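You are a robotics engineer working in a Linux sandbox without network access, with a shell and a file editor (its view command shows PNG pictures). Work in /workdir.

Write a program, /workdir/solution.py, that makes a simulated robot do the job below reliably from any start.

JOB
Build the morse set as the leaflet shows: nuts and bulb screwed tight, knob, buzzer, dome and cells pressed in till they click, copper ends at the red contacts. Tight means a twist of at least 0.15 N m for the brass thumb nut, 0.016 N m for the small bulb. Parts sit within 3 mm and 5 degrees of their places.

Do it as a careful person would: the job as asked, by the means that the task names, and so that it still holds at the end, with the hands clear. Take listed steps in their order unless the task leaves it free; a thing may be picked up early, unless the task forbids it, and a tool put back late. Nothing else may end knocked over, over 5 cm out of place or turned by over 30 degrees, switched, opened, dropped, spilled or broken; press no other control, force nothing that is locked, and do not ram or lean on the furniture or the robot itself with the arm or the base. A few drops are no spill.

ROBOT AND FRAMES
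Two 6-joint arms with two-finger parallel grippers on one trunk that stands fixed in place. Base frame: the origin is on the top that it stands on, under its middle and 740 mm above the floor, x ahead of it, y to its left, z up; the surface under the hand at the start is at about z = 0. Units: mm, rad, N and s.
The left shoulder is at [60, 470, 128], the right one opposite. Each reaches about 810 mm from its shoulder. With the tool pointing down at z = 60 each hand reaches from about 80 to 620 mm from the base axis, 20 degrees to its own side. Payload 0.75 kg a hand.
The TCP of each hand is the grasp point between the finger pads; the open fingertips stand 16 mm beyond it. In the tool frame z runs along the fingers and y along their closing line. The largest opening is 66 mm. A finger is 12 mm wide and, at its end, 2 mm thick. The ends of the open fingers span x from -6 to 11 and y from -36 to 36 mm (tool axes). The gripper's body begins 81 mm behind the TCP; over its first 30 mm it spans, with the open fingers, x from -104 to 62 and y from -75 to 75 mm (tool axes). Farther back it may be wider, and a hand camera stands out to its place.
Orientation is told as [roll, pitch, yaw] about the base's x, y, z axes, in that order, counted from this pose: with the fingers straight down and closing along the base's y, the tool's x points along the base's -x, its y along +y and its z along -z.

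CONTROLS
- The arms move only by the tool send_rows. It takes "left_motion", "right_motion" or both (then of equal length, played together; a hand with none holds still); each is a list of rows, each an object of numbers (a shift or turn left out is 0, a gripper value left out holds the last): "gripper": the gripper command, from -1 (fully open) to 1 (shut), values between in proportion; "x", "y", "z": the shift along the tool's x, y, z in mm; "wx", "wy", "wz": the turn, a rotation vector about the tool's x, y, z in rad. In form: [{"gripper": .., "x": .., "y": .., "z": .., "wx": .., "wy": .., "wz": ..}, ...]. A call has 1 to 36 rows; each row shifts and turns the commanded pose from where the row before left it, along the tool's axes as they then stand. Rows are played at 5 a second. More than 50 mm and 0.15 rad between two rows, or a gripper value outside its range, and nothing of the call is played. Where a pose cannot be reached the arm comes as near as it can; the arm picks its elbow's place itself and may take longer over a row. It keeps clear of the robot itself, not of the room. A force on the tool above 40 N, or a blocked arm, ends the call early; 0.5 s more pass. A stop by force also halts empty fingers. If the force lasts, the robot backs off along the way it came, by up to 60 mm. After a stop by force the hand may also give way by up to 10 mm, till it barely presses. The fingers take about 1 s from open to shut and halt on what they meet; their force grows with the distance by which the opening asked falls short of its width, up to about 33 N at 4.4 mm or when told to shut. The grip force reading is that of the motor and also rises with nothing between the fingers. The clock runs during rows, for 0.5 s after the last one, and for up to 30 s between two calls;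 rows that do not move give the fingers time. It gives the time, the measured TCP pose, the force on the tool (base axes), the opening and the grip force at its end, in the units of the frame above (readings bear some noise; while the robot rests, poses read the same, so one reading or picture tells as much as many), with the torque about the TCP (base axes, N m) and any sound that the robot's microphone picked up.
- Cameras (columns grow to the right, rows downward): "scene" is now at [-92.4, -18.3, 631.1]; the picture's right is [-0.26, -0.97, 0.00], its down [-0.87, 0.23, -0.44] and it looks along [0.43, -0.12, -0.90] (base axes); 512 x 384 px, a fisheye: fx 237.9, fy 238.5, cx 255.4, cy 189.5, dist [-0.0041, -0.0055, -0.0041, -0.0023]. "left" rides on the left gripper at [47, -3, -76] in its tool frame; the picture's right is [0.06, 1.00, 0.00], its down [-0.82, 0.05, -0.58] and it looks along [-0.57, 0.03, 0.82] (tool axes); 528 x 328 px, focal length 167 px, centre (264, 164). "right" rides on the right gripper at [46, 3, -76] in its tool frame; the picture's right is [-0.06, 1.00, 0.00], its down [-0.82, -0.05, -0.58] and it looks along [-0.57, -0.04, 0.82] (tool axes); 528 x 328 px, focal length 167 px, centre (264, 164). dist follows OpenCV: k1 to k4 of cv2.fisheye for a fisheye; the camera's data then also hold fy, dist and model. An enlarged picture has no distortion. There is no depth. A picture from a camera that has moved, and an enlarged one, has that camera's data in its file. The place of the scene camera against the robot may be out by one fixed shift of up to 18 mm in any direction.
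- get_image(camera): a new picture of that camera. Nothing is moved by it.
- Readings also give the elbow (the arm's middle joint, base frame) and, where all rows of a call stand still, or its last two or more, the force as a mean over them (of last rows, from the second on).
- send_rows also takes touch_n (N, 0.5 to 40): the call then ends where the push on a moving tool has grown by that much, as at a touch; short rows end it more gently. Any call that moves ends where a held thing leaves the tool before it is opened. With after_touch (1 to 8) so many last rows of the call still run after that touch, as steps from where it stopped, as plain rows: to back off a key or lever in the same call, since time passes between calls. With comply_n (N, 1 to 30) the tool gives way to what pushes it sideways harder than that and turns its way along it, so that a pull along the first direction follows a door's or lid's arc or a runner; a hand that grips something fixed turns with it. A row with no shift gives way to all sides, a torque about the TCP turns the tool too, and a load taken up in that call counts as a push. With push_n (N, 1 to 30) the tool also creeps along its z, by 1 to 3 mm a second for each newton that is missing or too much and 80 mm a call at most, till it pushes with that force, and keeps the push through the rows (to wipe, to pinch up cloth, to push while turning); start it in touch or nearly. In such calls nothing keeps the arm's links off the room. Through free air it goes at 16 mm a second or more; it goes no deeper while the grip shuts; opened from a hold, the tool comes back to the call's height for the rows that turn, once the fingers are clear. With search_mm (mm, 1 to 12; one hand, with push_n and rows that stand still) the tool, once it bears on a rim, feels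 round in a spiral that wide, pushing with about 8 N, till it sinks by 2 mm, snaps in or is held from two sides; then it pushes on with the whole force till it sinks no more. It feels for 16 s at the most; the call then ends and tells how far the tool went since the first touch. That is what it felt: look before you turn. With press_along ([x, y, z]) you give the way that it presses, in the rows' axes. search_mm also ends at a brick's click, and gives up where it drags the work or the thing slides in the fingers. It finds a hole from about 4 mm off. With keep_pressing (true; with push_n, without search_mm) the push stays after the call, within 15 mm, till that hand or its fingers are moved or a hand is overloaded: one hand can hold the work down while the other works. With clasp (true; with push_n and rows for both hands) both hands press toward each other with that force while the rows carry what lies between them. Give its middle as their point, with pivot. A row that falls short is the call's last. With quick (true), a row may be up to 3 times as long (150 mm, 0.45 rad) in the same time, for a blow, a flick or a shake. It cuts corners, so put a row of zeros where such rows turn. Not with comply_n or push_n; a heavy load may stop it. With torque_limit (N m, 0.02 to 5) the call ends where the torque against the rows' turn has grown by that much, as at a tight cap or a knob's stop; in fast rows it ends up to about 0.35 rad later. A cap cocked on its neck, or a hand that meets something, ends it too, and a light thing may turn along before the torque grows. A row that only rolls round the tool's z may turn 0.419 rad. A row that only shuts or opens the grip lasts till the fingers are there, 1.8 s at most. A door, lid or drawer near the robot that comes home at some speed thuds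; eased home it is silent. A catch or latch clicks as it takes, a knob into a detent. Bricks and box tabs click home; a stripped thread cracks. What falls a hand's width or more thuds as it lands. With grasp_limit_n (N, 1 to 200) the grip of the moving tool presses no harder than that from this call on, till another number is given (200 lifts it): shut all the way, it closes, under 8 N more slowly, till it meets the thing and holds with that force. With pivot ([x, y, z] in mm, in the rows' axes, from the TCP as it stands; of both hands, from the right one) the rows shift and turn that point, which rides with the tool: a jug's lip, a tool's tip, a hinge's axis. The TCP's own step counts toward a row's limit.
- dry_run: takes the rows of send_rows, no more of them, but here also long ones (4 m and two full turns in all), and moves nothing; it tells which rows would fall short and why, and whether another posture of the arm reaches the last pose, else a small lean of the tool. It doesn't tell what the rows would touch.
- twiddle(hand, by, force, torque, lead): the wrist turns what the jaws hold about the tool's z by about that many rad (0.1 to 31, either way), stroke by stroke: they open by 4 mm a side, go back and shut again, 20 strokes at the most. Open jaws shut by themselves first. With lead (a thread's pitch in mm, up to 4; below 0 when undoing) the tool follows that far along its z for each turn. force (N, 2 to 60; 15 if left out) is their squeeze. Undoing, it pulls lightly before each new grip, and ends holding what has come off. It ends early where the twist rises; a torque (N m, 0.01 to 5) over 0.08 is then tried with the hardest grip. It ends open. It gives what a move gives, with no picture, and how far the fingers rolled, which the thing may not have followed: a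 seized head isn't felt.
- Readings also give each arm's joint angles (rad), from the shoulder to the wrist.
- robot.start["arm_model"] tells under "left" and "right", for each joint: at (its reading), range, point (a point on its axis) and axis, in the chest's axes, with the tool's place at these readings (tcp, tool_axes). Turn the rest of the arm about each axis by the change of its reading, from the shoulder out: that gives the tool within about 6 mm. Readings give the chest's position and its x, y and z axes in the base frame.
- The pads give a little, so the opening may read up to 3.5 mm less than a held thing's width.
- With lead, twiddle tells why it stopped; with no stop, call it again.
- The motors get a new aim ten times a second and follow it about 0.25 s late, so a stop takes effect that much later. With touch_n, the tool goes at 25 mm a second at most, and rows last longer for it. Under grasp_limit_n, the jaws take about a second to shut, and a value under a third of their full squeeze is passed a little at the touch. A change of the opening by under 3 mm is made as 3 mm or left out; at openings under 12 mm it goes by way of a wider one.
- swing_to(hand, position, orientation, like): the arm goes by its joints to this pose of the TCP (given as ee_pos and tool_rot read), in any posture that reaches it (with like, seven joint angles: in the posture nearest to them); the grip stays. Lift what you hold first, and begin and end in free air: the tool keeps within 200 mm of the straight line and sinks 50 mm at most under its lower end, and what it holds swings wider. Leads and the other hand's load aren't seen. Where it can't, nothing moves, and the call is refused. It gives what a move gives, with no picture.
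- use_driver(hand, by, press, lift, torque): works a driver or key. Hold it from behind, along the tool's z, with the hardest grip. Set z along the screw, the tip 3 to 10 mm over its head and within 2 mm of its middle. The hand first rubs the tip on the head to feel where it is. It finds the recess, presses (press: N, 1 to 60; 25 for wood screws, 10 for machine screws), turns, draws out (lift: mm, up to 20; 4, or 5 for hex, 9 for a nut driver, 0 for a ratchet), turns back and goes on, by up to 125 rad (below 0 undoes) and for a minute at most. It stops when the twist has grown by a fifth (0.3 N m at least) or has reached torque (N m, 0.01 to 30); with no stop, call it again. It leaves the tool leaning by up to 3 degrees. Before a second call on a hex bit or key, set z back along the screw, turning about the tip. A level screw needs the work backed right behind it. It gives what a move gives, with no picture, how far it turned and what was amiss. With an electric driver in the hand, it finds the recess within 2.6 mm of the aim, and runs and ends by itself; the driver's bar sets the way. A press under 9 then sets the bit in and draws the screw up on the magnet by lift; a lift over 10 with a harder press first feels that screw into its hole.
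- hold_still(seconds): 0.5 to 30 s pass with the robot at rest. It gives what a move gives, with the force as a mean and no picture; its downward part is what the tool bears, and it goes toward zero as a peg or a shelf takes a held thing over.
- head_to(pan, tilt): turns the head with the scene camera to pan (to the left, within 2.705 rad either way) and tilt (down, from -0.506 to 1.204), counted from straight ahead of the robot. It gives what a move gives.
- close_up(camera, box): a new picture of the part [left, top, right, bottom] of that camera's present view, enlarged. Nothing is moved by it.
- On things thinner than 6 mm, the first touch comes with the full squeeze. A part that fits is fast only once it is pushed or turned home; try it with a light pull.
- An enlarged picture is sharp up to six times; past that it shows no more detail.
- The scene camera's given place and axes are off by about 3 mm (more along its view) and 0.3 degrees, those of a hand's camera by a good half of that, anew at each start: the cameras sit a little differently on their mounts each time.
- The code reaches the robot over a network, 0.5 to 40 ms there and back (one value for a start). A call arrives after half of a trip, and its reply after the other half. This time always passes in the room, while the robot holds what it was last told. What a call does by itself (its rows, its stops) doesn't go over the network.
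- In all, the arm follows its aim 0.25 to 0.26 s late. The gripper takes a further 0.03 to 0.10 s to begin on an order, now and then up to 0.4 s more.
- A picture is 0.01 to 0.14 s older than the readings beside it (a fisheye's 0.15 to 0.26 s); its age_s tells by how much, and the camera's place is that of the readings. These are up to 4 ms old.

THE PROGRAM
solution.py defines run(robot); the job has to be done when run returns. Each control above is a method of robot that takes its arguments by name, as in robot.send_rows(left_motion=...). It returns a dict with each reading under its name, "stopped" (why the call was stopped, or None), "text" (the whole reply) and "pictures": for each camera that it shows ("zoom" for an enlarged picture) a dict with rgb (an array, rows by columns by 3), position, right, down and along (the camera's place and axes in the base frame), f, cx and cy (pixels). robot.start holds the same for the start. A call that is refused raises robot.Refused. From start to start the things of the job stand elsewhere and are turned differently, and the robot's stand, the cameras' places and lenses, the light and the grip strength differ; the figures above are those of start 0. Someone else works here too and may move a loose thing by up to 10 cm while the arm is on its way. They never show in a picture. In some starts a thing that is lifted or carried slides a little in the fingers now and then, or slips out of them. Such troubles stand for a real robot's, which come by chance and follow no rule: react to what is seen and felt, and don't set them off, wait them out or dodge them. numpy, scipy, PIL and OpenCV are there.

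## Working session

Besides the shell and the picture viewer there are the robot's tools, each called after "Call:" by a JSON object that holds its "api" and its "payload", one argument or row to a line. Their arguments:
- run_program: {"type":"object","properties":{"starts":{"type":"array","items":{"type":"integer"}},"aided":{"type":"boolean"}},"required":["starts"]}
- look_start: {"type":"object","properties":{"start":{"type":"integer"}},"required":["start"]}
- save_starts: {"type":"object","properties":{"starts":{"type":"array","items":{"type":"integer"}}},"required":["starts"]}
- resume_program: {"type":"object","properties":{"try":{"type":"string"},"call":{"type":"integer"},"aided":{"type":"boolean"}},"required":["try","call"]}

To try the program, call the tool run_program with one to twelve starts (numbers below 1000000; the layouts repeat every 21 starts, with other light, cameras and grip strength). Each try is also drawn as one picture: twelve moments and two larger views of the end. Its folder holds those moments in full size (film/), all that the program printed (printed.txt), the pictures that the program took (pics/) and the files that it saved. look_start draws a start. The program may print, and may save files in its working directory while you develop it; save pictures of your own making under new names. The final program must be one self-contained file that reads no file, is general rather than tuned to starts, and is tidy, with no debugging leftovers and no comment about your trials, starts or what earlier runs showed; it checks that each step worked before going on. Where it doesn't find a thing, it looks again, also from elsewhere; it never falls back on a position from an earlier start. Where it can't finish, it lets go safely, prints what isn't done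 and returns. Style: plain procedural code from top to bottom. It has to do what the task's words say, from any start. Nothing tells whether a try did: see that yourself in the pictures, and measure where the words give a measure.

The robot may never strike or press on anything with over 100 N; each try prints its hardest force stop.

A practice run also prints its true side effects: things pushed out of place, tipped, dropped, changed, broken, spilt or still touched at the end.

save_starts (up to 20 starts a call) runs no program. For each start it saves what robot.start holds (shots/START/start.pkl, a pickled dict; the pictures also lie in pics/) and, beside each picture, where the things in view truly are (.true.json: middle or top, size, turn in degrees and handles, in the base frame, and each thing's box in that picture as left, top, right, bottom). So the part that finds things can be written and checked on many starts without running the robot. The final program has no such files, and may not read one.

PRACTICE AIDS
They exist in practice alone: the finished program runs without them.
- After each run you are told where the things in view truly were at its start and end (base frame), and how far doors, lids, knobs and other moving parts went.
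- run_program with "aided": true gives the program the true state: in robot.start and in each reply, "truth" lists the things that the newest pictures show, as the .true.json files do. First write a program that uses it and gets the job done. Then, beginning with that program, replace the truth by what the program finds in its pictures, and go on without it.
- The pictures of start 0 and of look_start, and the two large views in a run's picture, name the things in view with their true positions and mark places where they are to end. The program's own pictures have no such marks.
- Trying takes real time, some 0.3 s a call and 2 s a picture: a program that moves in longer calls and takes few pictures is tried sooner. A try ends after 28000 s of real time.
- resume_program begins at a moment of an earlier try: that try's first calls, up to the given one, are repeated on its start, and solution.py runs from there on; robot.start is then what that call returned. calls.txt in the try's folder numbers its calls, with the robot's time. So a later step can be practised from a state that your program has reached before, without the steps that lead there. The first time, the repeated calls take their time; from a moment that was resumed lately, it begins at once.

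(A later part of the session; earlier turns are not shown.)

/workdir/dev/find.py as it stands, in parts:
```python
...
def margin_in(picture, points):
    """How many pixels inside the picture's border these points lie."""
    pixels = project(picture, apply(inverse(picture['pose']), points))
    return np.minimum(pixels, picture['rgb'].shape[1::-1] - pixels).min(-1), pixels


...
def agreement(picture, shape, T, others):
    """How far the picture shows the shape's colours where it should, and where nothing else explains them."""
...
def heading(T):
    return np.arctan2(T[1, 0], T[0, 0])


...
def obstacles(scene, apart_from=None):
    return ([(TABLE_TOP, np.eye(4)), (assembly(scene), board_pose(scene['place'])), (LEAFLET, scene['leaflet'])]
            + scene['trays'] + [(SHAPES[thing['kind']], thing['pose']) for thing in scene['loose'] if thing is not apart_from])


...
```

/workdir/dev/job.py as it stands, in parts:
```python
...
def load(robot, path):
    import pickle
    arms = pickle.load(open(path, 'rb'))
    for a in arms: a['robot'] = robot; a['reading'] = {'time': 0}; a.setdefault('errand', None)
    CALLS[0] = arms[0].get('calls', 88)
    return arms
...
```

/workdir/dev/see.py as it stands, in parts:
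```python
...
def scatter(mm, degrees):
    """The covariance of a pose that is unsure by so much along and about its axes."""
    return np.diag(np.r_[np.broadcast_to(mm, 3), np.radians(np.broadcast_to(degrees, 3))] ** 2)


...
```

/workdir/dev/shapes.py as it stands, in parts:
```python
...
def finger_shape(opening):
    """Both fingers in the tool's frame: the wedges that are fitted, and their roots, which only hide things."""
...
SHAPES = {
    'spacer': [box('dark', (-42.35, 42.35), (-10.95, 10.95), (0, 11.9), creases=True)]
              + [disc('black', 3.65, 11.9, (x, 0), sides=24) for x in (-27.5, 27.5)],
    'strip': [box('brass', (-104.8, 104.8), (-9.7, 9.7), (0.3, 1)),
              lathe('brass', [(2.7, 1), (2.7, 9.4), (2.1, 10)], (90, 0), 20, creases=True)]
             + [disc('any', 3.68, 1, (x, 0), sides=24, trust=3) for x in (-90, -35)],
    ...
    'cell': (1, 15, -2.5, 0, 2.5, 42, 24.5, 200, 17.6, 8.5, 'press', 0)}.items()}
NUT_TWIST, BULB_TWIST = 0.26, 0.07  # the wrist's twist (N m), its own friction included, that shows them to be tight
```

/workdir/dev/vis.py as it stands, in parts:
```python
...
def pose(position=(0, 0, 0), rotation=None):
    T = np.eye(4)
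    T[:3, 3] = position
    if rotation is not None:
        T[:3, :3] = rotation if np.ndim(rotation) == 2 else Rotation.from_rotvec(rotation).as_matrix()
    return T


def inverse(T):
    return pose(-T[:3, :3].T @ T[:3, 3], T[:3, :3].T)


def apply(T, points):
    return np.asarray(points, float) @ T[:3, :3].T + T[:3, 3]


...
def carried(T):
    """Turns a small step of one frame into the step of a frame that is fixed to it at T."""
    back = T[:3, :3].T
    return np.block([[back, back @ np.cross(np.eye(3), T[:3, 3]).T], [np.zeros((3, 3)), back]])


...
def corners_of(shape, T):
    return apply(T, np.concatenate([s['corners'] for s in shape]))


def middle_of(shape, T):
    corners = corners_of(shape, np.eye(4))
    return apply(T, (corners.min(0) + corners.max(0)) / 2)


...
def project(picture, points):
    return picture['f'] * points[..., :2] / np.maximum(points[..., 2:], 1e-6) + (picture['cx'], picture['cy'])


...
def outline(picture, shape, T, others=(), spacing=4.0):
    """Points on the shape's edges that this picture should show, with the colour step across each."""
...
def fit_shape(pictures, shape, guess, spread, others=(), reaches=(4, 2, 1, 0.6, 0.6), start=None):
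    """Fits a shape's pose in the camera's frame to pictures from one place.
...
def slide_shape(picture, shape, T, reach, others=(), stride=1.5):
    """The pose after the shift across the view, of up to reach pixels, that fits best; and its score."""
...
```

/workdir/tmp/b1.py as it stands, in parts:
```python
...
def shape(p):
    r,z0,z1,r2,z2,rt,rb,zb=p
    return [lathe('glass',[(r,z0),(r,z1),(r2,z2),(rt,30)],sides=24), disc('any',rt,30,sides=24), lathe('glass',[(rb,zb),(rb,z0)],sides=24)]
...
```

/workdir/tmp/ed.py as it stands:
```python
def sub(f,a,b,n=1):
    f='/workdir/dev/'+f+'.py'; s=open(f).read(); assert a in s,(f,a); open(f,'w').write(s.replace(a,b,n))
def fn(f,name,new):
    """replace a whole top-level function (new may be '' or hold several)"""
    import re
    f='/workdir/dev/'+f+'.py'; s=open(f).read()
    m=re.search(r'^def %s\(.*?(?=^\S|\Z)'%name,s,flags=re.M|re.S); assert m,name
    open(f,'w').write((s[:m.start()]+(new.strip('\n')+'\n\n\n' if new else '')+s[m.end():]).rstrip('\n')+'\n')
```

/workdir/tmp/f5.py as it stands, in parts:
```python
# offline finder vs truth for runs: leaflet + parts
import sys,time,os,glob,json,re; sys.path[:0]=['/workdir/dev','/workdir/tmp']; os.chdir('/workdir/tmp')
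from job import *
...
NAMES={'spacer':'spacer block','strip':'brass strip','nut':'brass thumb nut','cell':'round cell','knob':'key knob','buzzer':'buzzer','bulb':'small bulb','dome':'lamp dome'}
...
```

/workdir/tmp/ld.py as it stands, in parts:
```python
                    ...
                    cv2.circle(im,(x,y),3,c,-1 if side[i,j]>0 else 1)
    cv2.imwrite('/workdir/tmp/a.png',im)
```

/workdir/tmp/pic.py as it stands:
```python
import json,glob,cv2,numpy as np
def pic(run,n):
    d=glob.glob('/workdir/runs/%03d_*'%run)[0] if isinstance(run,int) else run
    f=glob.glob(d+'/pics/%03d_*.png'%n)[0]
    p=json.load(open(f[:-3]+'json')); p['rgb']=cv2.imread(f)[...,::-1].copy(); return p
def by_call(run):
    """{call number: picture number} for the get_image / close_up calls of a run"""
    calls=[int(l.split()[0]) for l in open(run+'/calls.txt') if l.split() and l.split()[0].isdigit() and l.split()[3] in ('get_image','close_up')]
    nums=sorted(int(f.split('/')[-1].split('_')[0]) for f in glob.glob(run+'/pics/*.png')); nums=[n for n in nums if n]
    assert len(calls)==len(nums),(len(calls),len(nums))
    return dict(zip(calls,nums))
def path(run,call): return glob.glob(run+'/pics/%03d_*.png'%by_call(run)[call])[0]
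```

Call:
{"api": "run_program", "payload": {
  "starts": [2,3,5,6,10,12],
  "aided": true
}}

```text
start 2: the program ran to its end; ended at 424 s after 237 calls; force stops 0; side effects: none; picture: runs/047_start2/film.png
truly, at the start (base frame, mm): morse board middle [159.0, -10.0, 20.0], turned -89.0 degrees; spacer block middle [231.0, 191.0, 10.0], turned 1.0 degrees; brass strip middle [162.0, 265.0, 21.0], turned 1.0 degrees; brass thumb nut middle [151.0, 189.0, 11.0], turned 91.0 degrees; brass thumb nut middle [105.0, 188.0, 11.0], turned 91.0 degrees; round cell middle [227.0, -235.0, 17.0], turned -92.0 degrees; round cell middle [224.0, -305.0, 17.0], turned 88.0 degrees; key knob middle [60.0, 188.0, 15.0], turned 91.0 degrees; buzzer middle [152.0, -227.0, 14.0], turned 88.0 degrees; lamp dome middle [149.0, -307.0, 23.0], turned 88.0 degrees; morse set leaflet middle [435.0, -4.0, 133.0], turned -90.0 degrees; buzzer parts tray middle [176.0, -268.0, 7.0], turned -92.0 degrees; key parts tray middle [163.0, 225.0, 10.0], turned -89.0 degrees; tape measure middle [650.0, -530.0, 33.0], turned -70.0 degrees
truly, at the end (base frame, mm): morse board middle [159.0, -10.0, 20.0], turned -89.0 degrees; spacer block middle [184.0, 157.0, 10.0], turned -3.0 degrees; brass strip middle [155.0, 227.0, 9.0], turned -9.0 degrees; brass thumb nut middle [152.0, 187.0, 11.0], turned 90.0 degrees; brass thumb nut middle [103.0, 184.0, 11.0], turned -97.0 degrees; round cell middle [227.0, -236.0, 17.0], turned -92.0 degrees; round cell middle [266.0, -288.0, 17.0], turned -170.0 degrees; key knob middle [69.0, 162.0, 15.0], turned 84.0 degrees; buzzer middle [176.0, -108.0, 34.0], turned 95.0 degrees; small bulb middle [123.0, -231.0,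 11.0], turned 152.0 degrees; lamp dome middle [190.0, -213.0, 19.0], turned -30.0 degrees; key parts tray middle [163.0, 225.0, 10.0], turned -89.0 degrees; buzzer parts tray middle [176.0, -268.0, 7.0], turned -92.0 degrees; orange t-shirt middle [289.0, 547.0, 31.0], its own corners (two of the hem, then the upper outer ends) [[321.0, 558.0, 9.0], [295.0, 565.0, 1.0], [231.0, 633.0, 1.0], [316.0, 447.0, 2.0]], the middle of its top edge [245.0, 530.0, 2.0], 21% lying open; morse set leaflet middle [435.0, -4.0, 133.0], turned -90.0 degrees; tape measure middle [650.0, -530.0, 33.0], turned -70.0 degrees
round cell [266.0, -288.0, 17.0] tilt 0; round cell [227.0, -236.0, 17.0] tilt 7; small bulb [123.0, -231.0, 11.0] tilt 90; lamp dome [190.0, -213.0, 19.0] tilt 90; buzzer [176.0, -108.0, 34.0] tilt 30; spacer block [184.0, 157.0, 10.0] tilt 0; key knob [69.0, 162.0, 15.0] tilt 0; brass thumb nut [103.0, 184.0, 11.0] tilt 180; brass thumb nut [152.0, 187.0, 11.0] tilt 0; brass strip [155.0, 227.0, 9.0] tilt 0;

start 3: the program ran to its end; ended at 419 s after 253 calls; force stops 0; side effects: none; picture: runs/047_start3/film.png
truly, at the start (base frame, mm): morse board middle [158.0, -11.0, 20.0], turned -85.0 degrees; spacer block middle [236.0, 201.0, 10.0], turned 1.0 degrees; brass strip middle [167.0, 275.0, 21.0], turned 1.0 degrees; brass thumb nut middle [156.0, 199.0, 11.0], turned 91.0 degrees; brass thumb nut middle [110.0, 198.0, 11.0], turned 91.0 degrees; round cell middle [227.0, -265.0, 17.0], turned -95.0 degrees; round cell middle [220.0, -335.0, 17.0], turned 85.0 degrees; key knob middle [65.0, 197.0, 15.0], turned 91.0 degrees; buzzer middle [152.0, -253.0, 14.0], turned 85.0 degrees; lamp dome middle [145.0, -333.0, 23.0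], turned 85.0 degrees; morse set leaflet middle [448.0, -119.0, 133.0], turned -80.0 degrees; buzzer parts tray middle [174.0, -295.0, 7.0], turned -95.0 degrees; key parts tray middle [167.0, 235.0, 10.0], turned -89.0 degrees; tape measure middle [650.0, -530.0, 33.0], turned -70.0 degrees
truly, at the end (base frame, mm): morse board middle [158.0, -10.0, 20.0], turned -85.0 degrees; spacer block middle [208.0, 173.0, 10.0], turned -11.0 degrees; brass strip middle [165.0, 275.0, 21.0], turned 1.0 degrees; brass thumb nut middle [156.0, 199.0, 11.0], turned 86.0 degrees; brass thumb nut middle [110.0, 197.0, 11.0], turned 89.0 degrees; round cell middle [227.0, -265.0, 17.0], turned -95.0 degrees; round cell middle [336.0, -182.0, 13.0], turned -5.0 degrees; key knob middle [119.0, 70.0, 31.0], turned 69.0 degrees; buzzer middle [154.0, -250.0, 14.0], turned 77.0 degrees; small bulb middle [99.0, -317.0, 19.0], turned -100.0 degrees; lamp dome middle [95.0, -344.0, 23.0], turned 69.0 degrees; key parts tray middle [167.0, 235.0, 10.0], turned -89.0 degrees; orange t-shirt middle [289.0, 547.0, 31.0], its own corners (two of the hem, then the upper outer ends) [[321.0, 558.0, 9.0], [295.0, 565.0, 1.0], [231.0, 633.0, 1.0], [316.0, 447.0, 2.0]], the middle of its top edge [245.0, 530.0, 2.0], 21% lying open; buzzer parts tray middle [174.0, -295.0, 7.0], turned -95.0 degrees; tape measure middle [650.0, -530.0, 33.0], turned -70.0 degrees; morse set leaflet middle [448.0, -119.0, 133.0], turned -80.0 degrees
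lamp dome [95.0, -344.0, 23.0] tilt 0; small bulb [99.0, -317.0, 19.0] tilt 180; round cell [227.0, -265.0, 17.0] tilt 0; buzzer [154.0, -250.0, 14.0] tilt 0; round cell [336.0, -182.0, 13.0] tilt 31; key knob [119.0, 70.0, 31.0] tilt 61; spacer block [208.0, 173.0, 10.0] tilt 0; brass thumb nut [110.0, 197.0, 11.0] tilt 0; brass thumb nut [156.0, 199.0, 11.0] tilt 0; brass strip [165.0, 275.0, 21.0] tilt 0;

start 5: the program ran to its end; ended at 436 s after 255 calls; force stops 0; side effects: none; picture: runs/047_start5/film.png
truly, at the start (base frame, mm): morse board middle [179.0, -48.0, 20.0], turned -84.0 degrees; spacer block middle [237.0, 202.0, 10.0], turned 3.0 degrees; brass strip middle [165.0, 273.0, 21.0], turned 3.0 degrees; brass thumb nut middle [157.0, 197.0, 11.0], turned 93.0 degrees; brass thumb nut middle [111.0, 194.0, 11.0], turned 93.0 degrees; round cell middle [224.0, -258.0, 17.0], turned -93.0 degrees; round cell middle [220.0, -328.0, 17.0], turned 87.0 degrees; key knob middle [66.0, 192.0, 15.0], turned 93.0 degrees; buzzer middle [149.0, -249.0, 14.0], turned 87.0 degrees; lamp dome middle [145.0, -329.0, 23.0], turned 87.0 degrees; orange t-shirt middle [289.0, 547.0, 31.0], its own corners (two of the hem, then the upper outer ends) [[321.0, 558.0, 9.0], [295.0, 565.0, 1.0], [231.0, 633.0, 1.0], [316.0, 447.0, 2.0]], the middle of its top edge [245.0, 530.0, 2.0], 21% lying open; magnifying glass middle [630.0, 560.0, 9.0], turned -65.0 degrees; morse set leaflet middle [422.0, -126.0, 133.0], turned -87.0 degrees; buzzer parts tray middle [172.0, -290.0, 7.0], turned -93.0 degrees; key parts tray middle [167.0, 233.0, 10.0], turned -87.0 degrees
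truly, at the end (base frame, mm): morse board middle [179.0, -48.0, 20.0], turned -84.0 degrees; spacer block middle [213.0, 128.0, 11.0], turned 2.0 degrees; brass strip middle [165.0, 273.0, 21.0], turned 3.0 degrees; brass thumb nut middle [145.0, 159.0, 14.0], turned 99.0 degrees; brass thumb nut middle [113.0, 179.0, 11.0], turned 92.0 degrees; round cell middle [226.0, -192.0, 13.0], turned 95.0 degrees; round cell middle [175.0, -243.0, 17.0], turned -11.0 degrees; key knob middle [66.0, 192.0, 15.0], turned 95.0 degrees; buzzer middle [144.0, -246.0, 14.0], turned 86.0 degrees; small bulb middle [106.0, -263.0, 11.0], turned -119.0 degrees; lamp dome middle [245.0, -288.0, 19.0], turned 107.0 degrees; key parts tray middle [167.0, 233.0, 10.0], turned -87.0 degrees; orange t-shirt middle [289.0, 547.0, 31.0], its own corners (two of the hem, then the upper outer ends) [[321.0, 558.0, 9.0], [295.0, 565.0, 1.0], [231.0, 633.0, 1.0], [316.0, 447.0, 2.0]], the middle of its top edge [245.0, 530.0, 2.0], 21% lying open; buzzer parts tray middle [172.0, -290.0, 7.0], turned -93.0 degrees; morse set leaflet middle [422.0, -126.0, 133.0], turned -87.0 degrees; tape measure middle [650.0, -530.0, 33.0], turned -70.0 degrees
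lamp dome [245.0, -288.0, 19.0] tilt 90; small bulb [106.0, -263.0, 11.0] tilt 90; buzzer [144.0, -246.0, 14.0] tilt 0; round cell [175.0, -243.0, 17.0] tilt 180; round cell [226.0, -192.0, 13.0] tilt 113; spacer block [213.0, 128.0, 11.0] tilt 90; brass thumb nut [145.0, 159.0, 14.0] tilt 41; brass thumb nut [113.0, 179.0, 11.0] tilt 0; key knob [66.0, 192.0, 15.0] tilt 0; brass strip [165.0, 273.0, 21.0] tilt 0;

start 6: the program ran to its end; ended at 406 s after 234 calls; force stops 0; side effects: none; picture: runs/047_start6/film.png
truly, at the start (base frame, mm): morse board middle [180.0, -16.0, 20.0], turned -83.0 degrees; spacer block middle [241.0, 189.0, 10.0], turned -2.0 degrees; brass strip middle [175.0, 266.0, 21.0], turned -2.0 degrees; brass thumb nut middle [161.0, 190.0, 11.0], turned 88.0 degrees; brass thumb nut middle [115.0, 191.0, 11.0], turned 88.0 degrees; round cell middle [225.0, -240.0, 17.0], turned -97.0 degrees; round cell middle [217.0, -310.0, 17.0], turned 83.0 degrees; key knob middle [70.0, 192.0, 15.0], turned 88.0 degrees; buzzer middle [151.0, -227.0, 14.0], turned 83.0 degrees; lamp dome middle [142.0, -306.0, 23.0], turned 83.0 degrees; morse set leaflet middle [452.0, 26.0, 133.0], turned -98.0 degrees; key parts tray middle [174.0, 226.0, 10.0], turned -92.0 degrees; buzzer parts tray middle [171.0, -269.0, 7.0], turned -97.0 degrees; felt disc middle [518.0, -337.0, 680.0], turned 90.0 degrees
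truly, at the end (base frame, mm): morse board middle [180.0, -16.0, 20.0], turned -83.0 degrees; spacer block middle [170.0, 134.0, 25.0], turned -49.0 degrees; brass strip middle [176.0, 264.0, 21.0], turned -1.0 degrees; brass thumb nut middle [192.0, 126.0, 13.0], turned -49.0 degrees; brass thumb nut middle [119.0, 221.0, 11.0], turned 81.0 degrees; round cell middle [207.0, -162.0, 13.0], turned -88.0 degrees; round cell middle [165.0, -88.0, 31.0], turned -19.0 degrees; key knob middle [70.0, 192.0, 15.0], turned 88.0 degrees; buzzer middle [191.0, -133.0, 28.0], turned 79.0 degrees; small bulb middle [96.0, -184.0, 14.0], turned 11.0 degrees; lamp dome middle [145.0, -300.0, 23.0], turned 78.0 degrees; key parts tray middle [174.0, 226.0, 10.0], turned -92.0 degrees; orange t-shirt middle [289.0, 547.0, 31.0], its own corners (two of the hem, then the upper outer ends) [[321.0, 558.0, 9.0], [295.0, 565.0, 1.0], [231.0, 633.0, 1.0], [316.0, 447.0, 2.0]], the middle of its top edge [245.0, 530.0, 2.0], 21% lying open; buzzer parts tray middle [171.0, -269.0, 7.0], turned -97.0 degrees; morse set leaflet middle [452.0, 26.0, 133.0], turned -98.0 degrees; tape measure middle [650.0, -530.0, 33.0], turned -70.0 degrees
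lamp dome [145.0, -300.0, 23.0] tilt 0; small bulb [96.0, -184.0, 14.0] tilt 111; round cell [207.0, -162.0, 13.0] tilt 7; buzzer [191.0, -133.0, 28.0] tilt 0; round cell [165.0, -88.0, 31.0] tilt 134; brass thumb nut [192.0, 126.0, 13.0] tilt 90; spacer block [170.0, 134.0, 25.0] tilt 28; key knob [70.0, 192.0, 15.0] tilt 0; brass thumb nut [119.0, 221.0, 11.0] tilt 0; brass strip [176.0, 264.0, 21.0] tilt 0;

start 10: the program ran to its end; ended at 436 s after 255 calls; force stops 0; side effects: none; picture: runs/047_start10/film.png
truly, at the start (base frame, mm): morse board middle [180.0, -28.0, 20.0], turned -73.0 degrees; spacer block middle [240.0, 198.0, 10.0], turned -1.0 degrees; brass strip middle [174.0, 274.0, 21.0], turned -1.0 degrees; brass thumb nut middle [160.0, 198.0, 11.0], turned 89.0 degrees; brass thumb nut middle [114.0, 199.0, 11.0], turned 89.0 degrees; round cell middle [218.0, -265.0, 17.0], turned -91.0 degrees; round cell middle [217.0, -335.0, 17.0], turned 89.0 degrees; key knob middle [69.0, 200.0, 15.0], turned 89.0 degrees; buzzer middle [143.0, -259.0, 14.0], turned 89.0 degrees; lamp dome middle [142.0, -339.0, 23.0], turned 89.0 degrees; morse set leaflet middle [448.0, 65.0, 133.0], turned -88.0 degrees; buzzer parts tray middle [167.0, -300.0, 7.0], turned -91.0 degrees; key parts tray middle [173.0, 234.0, 10.0], turned -91.0 degrees; tape measure middle [650.0, -530.0, 33.0], turned -70.0 degrees; felt disc middle [518.0, -337.0, 680.0], turned 90.0 degrees
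truly, at the end (base frame, mm): morse board middle [180.0, -28.0, 20.0], turned -73.0 degrees; spacer block middle [171.0, 111.0, 23.0], turned -47.0 degrees; brass strip middle [144.0, 62.0, 24.0], turned -80.0 degrees; brass thumb nut middle [161.0, 198.0, 11.0], turned 95.0 degrees; brass thumb nut middle [112.0, 72.0, 25.0], turned 132.0 degrees; round cell middle [219.0, -202.0, 13.0], turned 90.0 degrees; round cell middle [217.0, -72.0, 31.0], turned -106.0 degrees; key knob middle [109.0, 121.0, 12.0], turned 59.0 degrees; buzzer middle [186.0, -121.0, 28.0], turned 92.0 degrees; small bulb middle [88.0, -150.0, 7.0], turned 27.0 degrees; lamp dome middle [142.0, -332.0, 23.0], turned 86.0 degrees; key parts tray middle [173.0, 234.0, 10.0], turned -91.0 degrees; buzzer parts tray middle [167.0, -300.0, 7.0], turned -91.0 degrees; morse set leaflet middle [448.0, 65.0, 133.0], turned -88.0 degrees; orange t-shirt middle [289.0, 547.0, 31.0], its own corners (two of the hem, then the upper outer ends) [[321.0, 558.0, 9.0], [295.0, 565.0, 1.0], [231.0, 633.0, 1.0], [316.0, 447.0, 2.0]], the middle of its top edge [245.0, 530.0, 2.0], 21% lying open; tape measure middle [650.0, -530.0, 33.0], turned -70.0 degrees
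lamp dome [142.0, -332.0, 23.0] tilt 0; round cell [219.0, -202.0, 13.0] tilt 114; small bulb [88.0, -150.0, 7.0] tilt 90; buzzer [186.0, -121.0, 28.0] tilt 0; round cell [217.0, -72.0, 31.0] tilt 67; brass strip [144.0, 62.0, 24.0] tilt 6; brass thumb nut [112.0, 72.0, 25.0] tilt 0; spacer block [171.0, 111.0, 23.0] tilt 24; key knob [109.0, 121.0, 12.0] tilt 10; brass thumb nut [161.0, 198.0, 11.0] tilt 0;

start 12: the program ran to its end; ended at 430 s after 256 calls; force stops 0; side effects: none; picture: runs/047_start12/film.png
truly, at the start (base frame, mm): morse board middle [170.0, -7.0, 20.0], turned -94.0 degrees; spacer block middle [233.0, 190.0, 10.0], turned 0.0 degrees; brass strip middle [165.0, 265.0, 21.0], turned 0.0 degrees; brass thumb nut middle [153.0, 189.0, 11.0], turned 90.0 degrees; brass thumb nut middle [107.0, 189.0, 11.0], turned 90.0 degrees; round cell middle [224.0, -256.0, 17.0], turned -93.0 degrees; round cell middle [220.0, -326.0, 17.0], turned 87.0 degrees; key knob middle [62.0, 189.0, 15.0], turned 90.0 degrees; buzzer middle [150.0, -247.0, 14.0], turned 87.0 degrees; lamp dome middle [145.0, -327.0, 23.0], turned 87.0 degrees; morse set leaflet middle [440.0, 36.0, 133.0], turned -95.0 degrees; buzzer parts tray middle [172.0, -288.0, 7.0], turned -93.0 degrees; key parts tray middle [165.0, 225.0, 10.0], turned -90.0 degrees
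truly, at the end (base frame, mm): morse board middle [170.0, -7.0, 20.0], turned -94.0 degrees; spacer block middle [204.0, 161.0, 15.0], turned 20.0 degrees; brass strip middle [130.0, 70.0, 39.0], turned -67.0 degrees; brass thumb nut middle [152.0, 187.0, 11.0], turned 91.0 degrees; brass thumb nut middle [33.0, 130.0, 13.0], turned -162.0 degrees; round cell middle [218.0, -297.0, 17.0], turned 87.0 degrees; round cell middle [239.0, -256.0, 17.0], turned -93.0 degrees; key knob middle [72.0, 161.0, 17.0], turned 122.0 degrees; buzzer middle [119.0, -167.0, 15.0], turned 108.0 degrees; small bulb middle [83.0, -305.0, 11.0], turned -162.0 degrees; lamp dome middle [187.0, -179.0, 19.0], turned 40.0 degrees; key parts tray middle [165.0, 225.0, 10.0], turned -90.0 degrees; morse set leaflet middle [440.0, 36.0, 133.0], turned -95.0 degrees; buzzer parts tray middle [172.0, -288.0, 7.0], turned -93.0 degrees; orange t-shirt middle [289.0, 547.0, 31.0], its own corners (two of the hem, then the upper outer ends) [[321.0, 558.0, 9.0], [295.0, 565.0, 1.0], [231.0, 633.0, 1.0], [316.0, 447.0, 2.0]], the middle of its top edge [245.0, 530.0, 2.0], 21% lying open; tape measure middle [650.0, -530.0, 33.0], turned -70.0 degrees
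small bulb [83.0, -305.0, 11.0] tilt 90; round cell [218.0, -297.0, 17.0] tilt 157; round cell [239.0, -256.0, 17.0] tilt 177; lamp dome [187.0, -179.0, 19.0] tilt 0; buzzer [119.0, -167.0, 15.0] tilt 90; brass strip [130.0, 70.0, 39.0] tilt 9; brass thumb nut [33.0, 130.0, 13.0] tilt 61; spacer block [204.0, 161.0, 15.0] tilt 11; key knob [72.0, 161.0, 17.0] tilt 61; brass thumb nut [152.0, 187.0, 11.0] tilt 0;
```

```bash
cd /workdir && cat > tmp/d1.py <<'E'
import pickle,glob,cv2,numpy as np,sys
ims=[]
for f in sorted(glob.glob('/workdir/runs/047_*/drop.pkl')):
    d=pickle.load(open(f,'rb'))
    for i,l in enumerate(d['looks']):
        t=l['truth']
        plain=(t['tilt']==0 or 'cell' in t['name']) and 'strip' not in t['name']
        if plain or ('strip' in t['name'] and t['centre'][2]==21): continue
        im=l['picture']['rgb'][...,::-1]; h,w=im.shape[:2]
        im=cv2.resize(im,(int(w*170/h),170),interpolation=cv2.INTER_AREA) if 'strip' in t['name'] else cv2.resize(im[h//2-130:h//2+130,w//2-170:w//2+170],(222,170),interpolation=cv2.INTER_AREA)
        im=cv2.resize(im,(222,170))
        cv2.putText(im,'%s.%d %s %d'%(f.split('start')[1].split('/')[0],i,t['name'].split()[-1],t['tilt']),(2,12),0,.45,(0,255,255),1); ims.append(im)
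while len(ims)%6: ims.append(0*ims[0])
cv2.imwrite('/workdir/tmp/a.png',np.vstack([np.hstack(ims[i:i+6]) for i in range(0,len(ims),6)]))
print(d['looks'][0]['truth'], d['looks'][0]['picture']['rgb'].shape)
E
python tmp/d1.py
```

```text
{'name': 'lamp dome', 'centre': [145.0, -300.0, 23.0], 'size': [30.0, 30.0, 38.0], 'yaw': 78.0, 'tilt': 0, 'foot_top_z': [4.0, 42.0]} (328, 528, 3)
```

View /workdir/tmp/a.png

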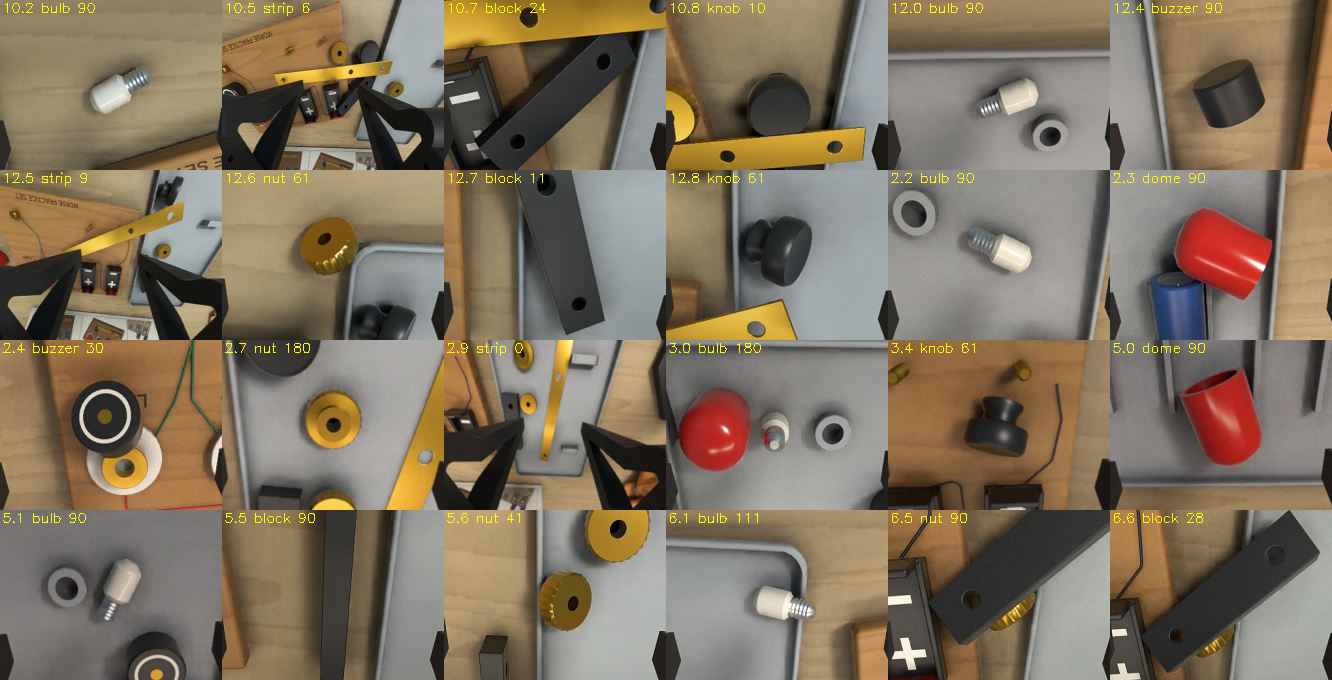

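```bash
cd /workdir && rm -rf /tmp/dev_047 && cp -r dev /tmp/dev_047 && cat > tmp/e3.py <<'E'
import sys; sys.path.insert(0,'/workdir/tmp')
from ed import *
fn('find','confirm','''
def best_picture(pictures, shape, T):
    return max(pictures, key=lambda picture: min(margin_in(picture, corners_of(shape, T))[0].min(), 5) * picture['f'])


def confirm(pictures, shape, guess, around, height_doubt=2.0, tilt_doubt=0.3):
    """Fits a candidate in the picture that shows it best; gives its merit and its pose."""
    picture = best_picture(pictures, shape, guess)
    to_camera = inverse(picture['pose'])
    others = [(body, to_camera @ T) for body, T in around]
    level = carried(pose(-middle_of(shape, guess)) @ guess)
    spread = level @ scatter((10, 10, height_doubt), (tilt_doubt, tilt_doubt, max(8, tilt_doubt))) @ level.T
    T = slide_shape(picture, shape, to_camera @ guess, 6, others, 1.0)[0]
    reaches = (4, 3, 2, 1.5) + (1.5, 1, 0.8) * (tilt_doubt > 1)
    T, share, _ = fit_shape([picture], shape, to_camera @ guess, spread, others, reaches, T)
    return share * agreement(picture, shape, T, others), picture['pose'] @ T


def recognise(pictures, sort, guess, around, reach, count):
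    """The merit and the pose of a part within reach (mm) of the guess, which may lie in any way."""
    shape, centre = SHAPES[sort], middle_of(SHAPES[sort], np.eye(4))
    picture, middle = best_picture(pictures, shape, guess), apply(guess, centre)
    to_camera = inverse(picture['pose'])
    others = [(body, to_camera @ T) for body, T in around]
    pixels = reach * picture['f'] / apply(to_camera, middle)[2]
    turns = Rotation.from_euler('ZYX', np.radians(TUMBLES.get(sort, ANY_TILT)) + (heading(guess), 0, 0)).as_matrix()
    slid = [slide_shape(picture, shape, to_camera @ pose(middle, turn) @ pose(-centre), pixels, others, max(1, pixels / 14))
            for turn in turns]
    best = sorted(slid, key=lambda found: -found[1])[:count]
    return max((confirm([picture], shape, picture['pose'] @ T, around, 4, 12) for T, _ in best), key=lambda found: found[0])
''')
sub('shapes',"NUT_TWIST, BULB","""# How a part may lie once it has fallen, as heading, pitch and roll (degrees).
ANY_TILT = [(turn, tilt, 0) for tilt, step in ((0, 360), (30, 45), (60, 30), (90, 20), (120, 30), (150, 45), (180, 360))
            for turn in range(0, 360, step)]
TUMBLES = {'spacer': [(turn, tilt, roll) for turn in (-8, 0, 8) for tilt in (-20, 0, 20) for roll in (-25, 0, 25, 90)],
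           'strip': [(turn, tilt, roll) for turn in (0, 180) for tilt in (-7, 0, 7) for roll in (-20, 0, 20)],
           'cell': [(turn + end, tilt, 0) for turn in (-12, 0, 12) for end in (0, 180) for tilt in (-20, 0, 20)]}
NUT_TWIST, BULB""")
E
python tmp/e3.py; cat > tmp/d2.py <<'E'
# hand-camera recognise on the dropped parts
import sys,glob,pickle,os,time; sys.path[:0]=['/workdir/dev','/workdir/tmp']; os.chdir('/workdir/tmp')
from job import *
from f5 import NAMES
from multiprocessing import Pool
SORT={v:k for k,v in NAMES.items()}
only=sys.argv[1].split(',') if len(sys.argv)>1 else list(NAMES)
def one(a):
    f,i=a; d=pickle.load(open(f,'rb')); l=d['looks'][i]; t=l['truth']; sort=SORT[t['name']]; shape=SHAPES[sort]
    p=l['picture']; p['pose']=l['camera']; sc=d['scene']; sc['loose']=[]
    around=obstacles(sc)+[(finger_shape(l['width']),l['camera']@inverse(l['mount']))]
    yaw=np.radians(t['yaw']+(90 if sort=='cell' else 0)+3)
    guess=pose(np.array(t['centre'])+(3,-3,2),(0,0,yaw))@pose(-middle_of(shape,np.eye(4)))
    t0=time.time(); m,T=recognise([p],sort,guess,around,14,8); dt=time.time()-t0
    tilt=np.degrees(np.arccos(np.clip(T[2,2],-1,1))); e=middle_of(shape,T)-t['centre']
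    im=cv2.resize(p['rgb'],None,fx=1.5,fy=1.5,interpolation=cv2.INTER_CUBIC); tc=inverse(p['pose'])
    for q in outline(p,shape,tc@T,[(b,tc@U) for b,U in around])['pixels']:
        x,y=(q*1.5).astype(int); im[y,x]=(0,255,0); im[y,x+1]=(0,255,0)
    c=(project(p,apply(tc,t['centre']))*1.5).astype(int); h=220 if sort in('spacer','strip') else 130 if sort in ('cell','dome') else 110
    im=cv2.resize(cv2.getRectSubPix(im,(2*h,2*h),(float(c[0]),float(c[1]))),(220,220),interpolation=cv2.INTER_AREA)
    tag='%s.%d'%(f.split('start')[1].split('/')[0],i)
    cv2.putText(im,'%s %d/%d %.2f'%(tag,tilt,t['tilt'],m),(2,14),0,.5,(255,255,0),1)
    return sort,tag,m,tilt,t['tilt'],e,dt,im
jobs=[]
for f in sorted(glob.glob('/workdir/runs/047_*/drop.pkl')):
    jobs+=[(f,i) for i,l in enumerate(pickle.load(open(f,'rb'))['looks']) if SORT[l['truth']['name']] in only]
R=sorted(Pool(2).map(one,jobs),key=lambda r:r[0]); last=None; ims=[]
for sort,tag,m,tilt,tt,e,dt,im in R:
    if sort!=last: print('\n'+sort,'%.1fs'%dt,end=': '); last=sort
    print('%s %.2f %d/%d(%.0f,%.0f,%.0f)'%(tag,m,tilt,tt,*e),end=' | ')
    if (tt and sort!='cell') or abs(tilt)>6: ims.append(im[...,::-1])
print()
while len(ims)%6: ims.append(0*ims[0])
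cv2.imwrite('a.png',np.vstack([np.hstack(ims[i:i+6]) for i in range(0,len(ims),6)]))
E
export OMP_NUM_THREADS=1; python tmp/d2.py
```

```text
bulb 0.8s: 10.2 0.69 157/90(2,-1,4) | 12.0 0.68 89/90(7,2,1) | 2.2 0.67 158/90(-2,4,4) | 3.0 0.49 175/180(2,-2,1) | 5.1 0.59 67/90(-3,3,1) | 6.1 0.73 55/111(4,2,-1) | 
buzzer 1.2s: 10.3 0.87 0/0(2,2,1) | 12.4 0.96 91/90(4,2,-1) | 2.4 0.89 30/30(-2,-2,-1) | 3.2 0.92 0/0(1,-1,-0) | 5.2 0.82 0/0(-2,3,0) | 6.3 0.82 0/0(4,3,0) | 
cell 0.7s: 10.1 0.87 1/114(3,1,-3) | 10.4 0.84 5/67(5,1,-3) | 12.1 0.87 32/157(6,4,0) | 12.2 0.81 24/177(5,5,1) | 2.0 0.93 8/0(-4,-3,1) | 2.1 0.94 4/7(-1,-2,-3) | 3.1 0.84 5/0(1,2,1) | 3.3 0.93 10/31(-1,3,1) | 5.3 0.87 15/180(-2,2,0) | 5.4 0.90 2/113(-0,3,-5) | 6.2 0.85 6/7(6,3,-3) | 6.4 0.80 10/134(3,3,1) | 
dome 1.2s: 10.0 0.75 24/0(3,2,0) | 12.3 0.71 1/0(3,4,-1) | 2.3 0.76 92/90(-2,-1,-1) | 5.0 0.77 92/90(-0,2,-4) | 6.0 0.76 13/0(7,2,0) | 
knob 1.1s: 10.8 0.87 57/10(10,0,3) | 12.8 0.91 60/61(-4,1,-0) | 2.6 1.00 23/0(-0,0,-0) | 3.4 0.74 58/61(0,1,-0) | 5.8 0.98 13/0(2,5,2) | 6.7 0.99 7/0(-0,3,1) | 
nut 0.9s: 10.6 0.82 156/0(5,2,9) | 10.9 0.79 156/0(6,2,5) | 12.6 0.70 117/61(-6,-3,-2) | 12.9 0.89 169/0(-6,3,5) | 2.7 0.88 159/180(-3,1,1) | 2.8 0.89 159/0(-3,1,5) | 3.6 0.85 158/0(2,1,5) | 3.7 0.85 155/0(1,0,5) | 5.6 0.71 138/41(1,7,3) | 5.7 0.82 159/0(1,4,7) | 6.5 0.11 87/90(14,8,6) | 6.8 0.85 159/0(-1,3,7) | 
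spacer 1.4s: 10.7 0.44 20/24(15,-11,14) | 12.7 0.96 7/11(-5,4,-2) | 2.5 0.73 17/0(-5,0,6) | 3.5 0.66 15/0(-1,-1,5) | 5.5 1.00 90/90(0,3,2) | 6.6 0.79 27/28(1,3,-0) | 
strip 0.6s: 10.5 0.73 11/6(4,1,2) | 12.5 0.77 8/9(-5,1,8) | 2.9 0.60 3/0(-8,-0,-1) | 3.8 0.69 2/0(3,1,1) | 5.9 0.84 5/0(3,3,3) | 6.9 0.71 1/0(-0,3,4) | 
```

View /workdir/tmp/a.png

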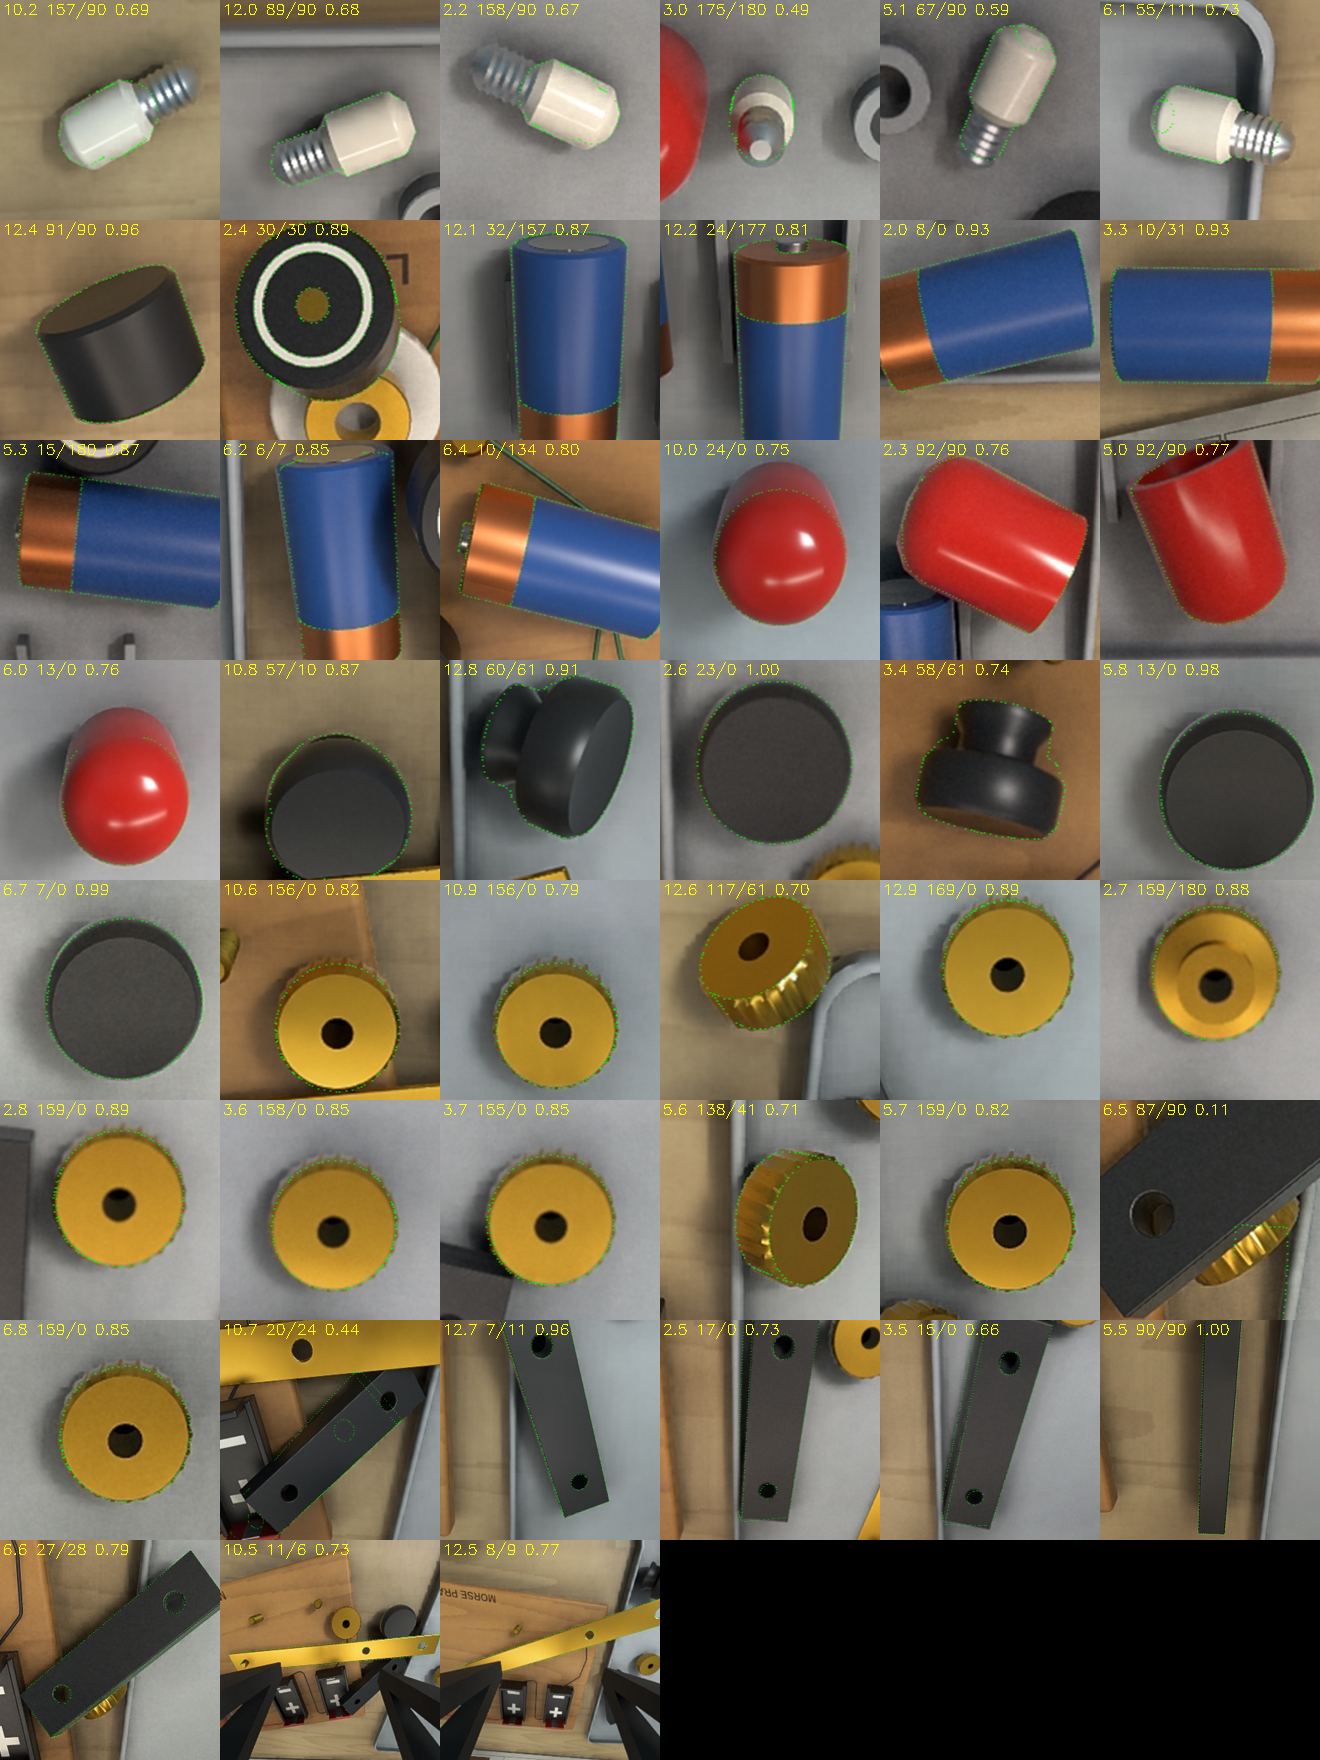

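```bash
cd /workdir && cat > tmp/d3.py <<'E'
import sys,glob,pickle,os; sys.path[:0]=['/workdir/dev','/workdir/tmp']; os.chdir('/workdir/tmp')
from job import *
ims=[]
for tag in sys.argv[1:]:
    s,i=tag.split('.'); l=pickle.load(open('/workdir/runs/047_start%s/drop.pkl'%s,'rb'))['looks'][int(i)]; p=l['picture']
    q=apply(inverse(l['camera']),l['truth']['centre']); c=project(p,q); sc=p['f']/q[2]
    M=np.array([[sc/10,0,c[0]-22*sc],[0,sc/10,c[1]-22*sc]])
    im=cv2.warpAffine(p['rgb'],M,(440,440),flags=cv2.INTER_CUBIC|cv2.WARP_INVERSE_MAP)
    for k in range(0,440,50): im[-8:,k]=255; im[k,:8]=255
    ims.append((255*(im/255)**0.75).astype(np.uint8)[...,::-1])
while len(ims)%3: ims.append(0*ims[0])
cv2.imwrite('a.png',np.vstack([np.hstack(ims[i:i+3]) for i in range(0,len(ims),3)]))
E
python tmp/d3.py 2.7 12.6 12.8 3.4 10.2 6.1
```

```text
(no output)
```

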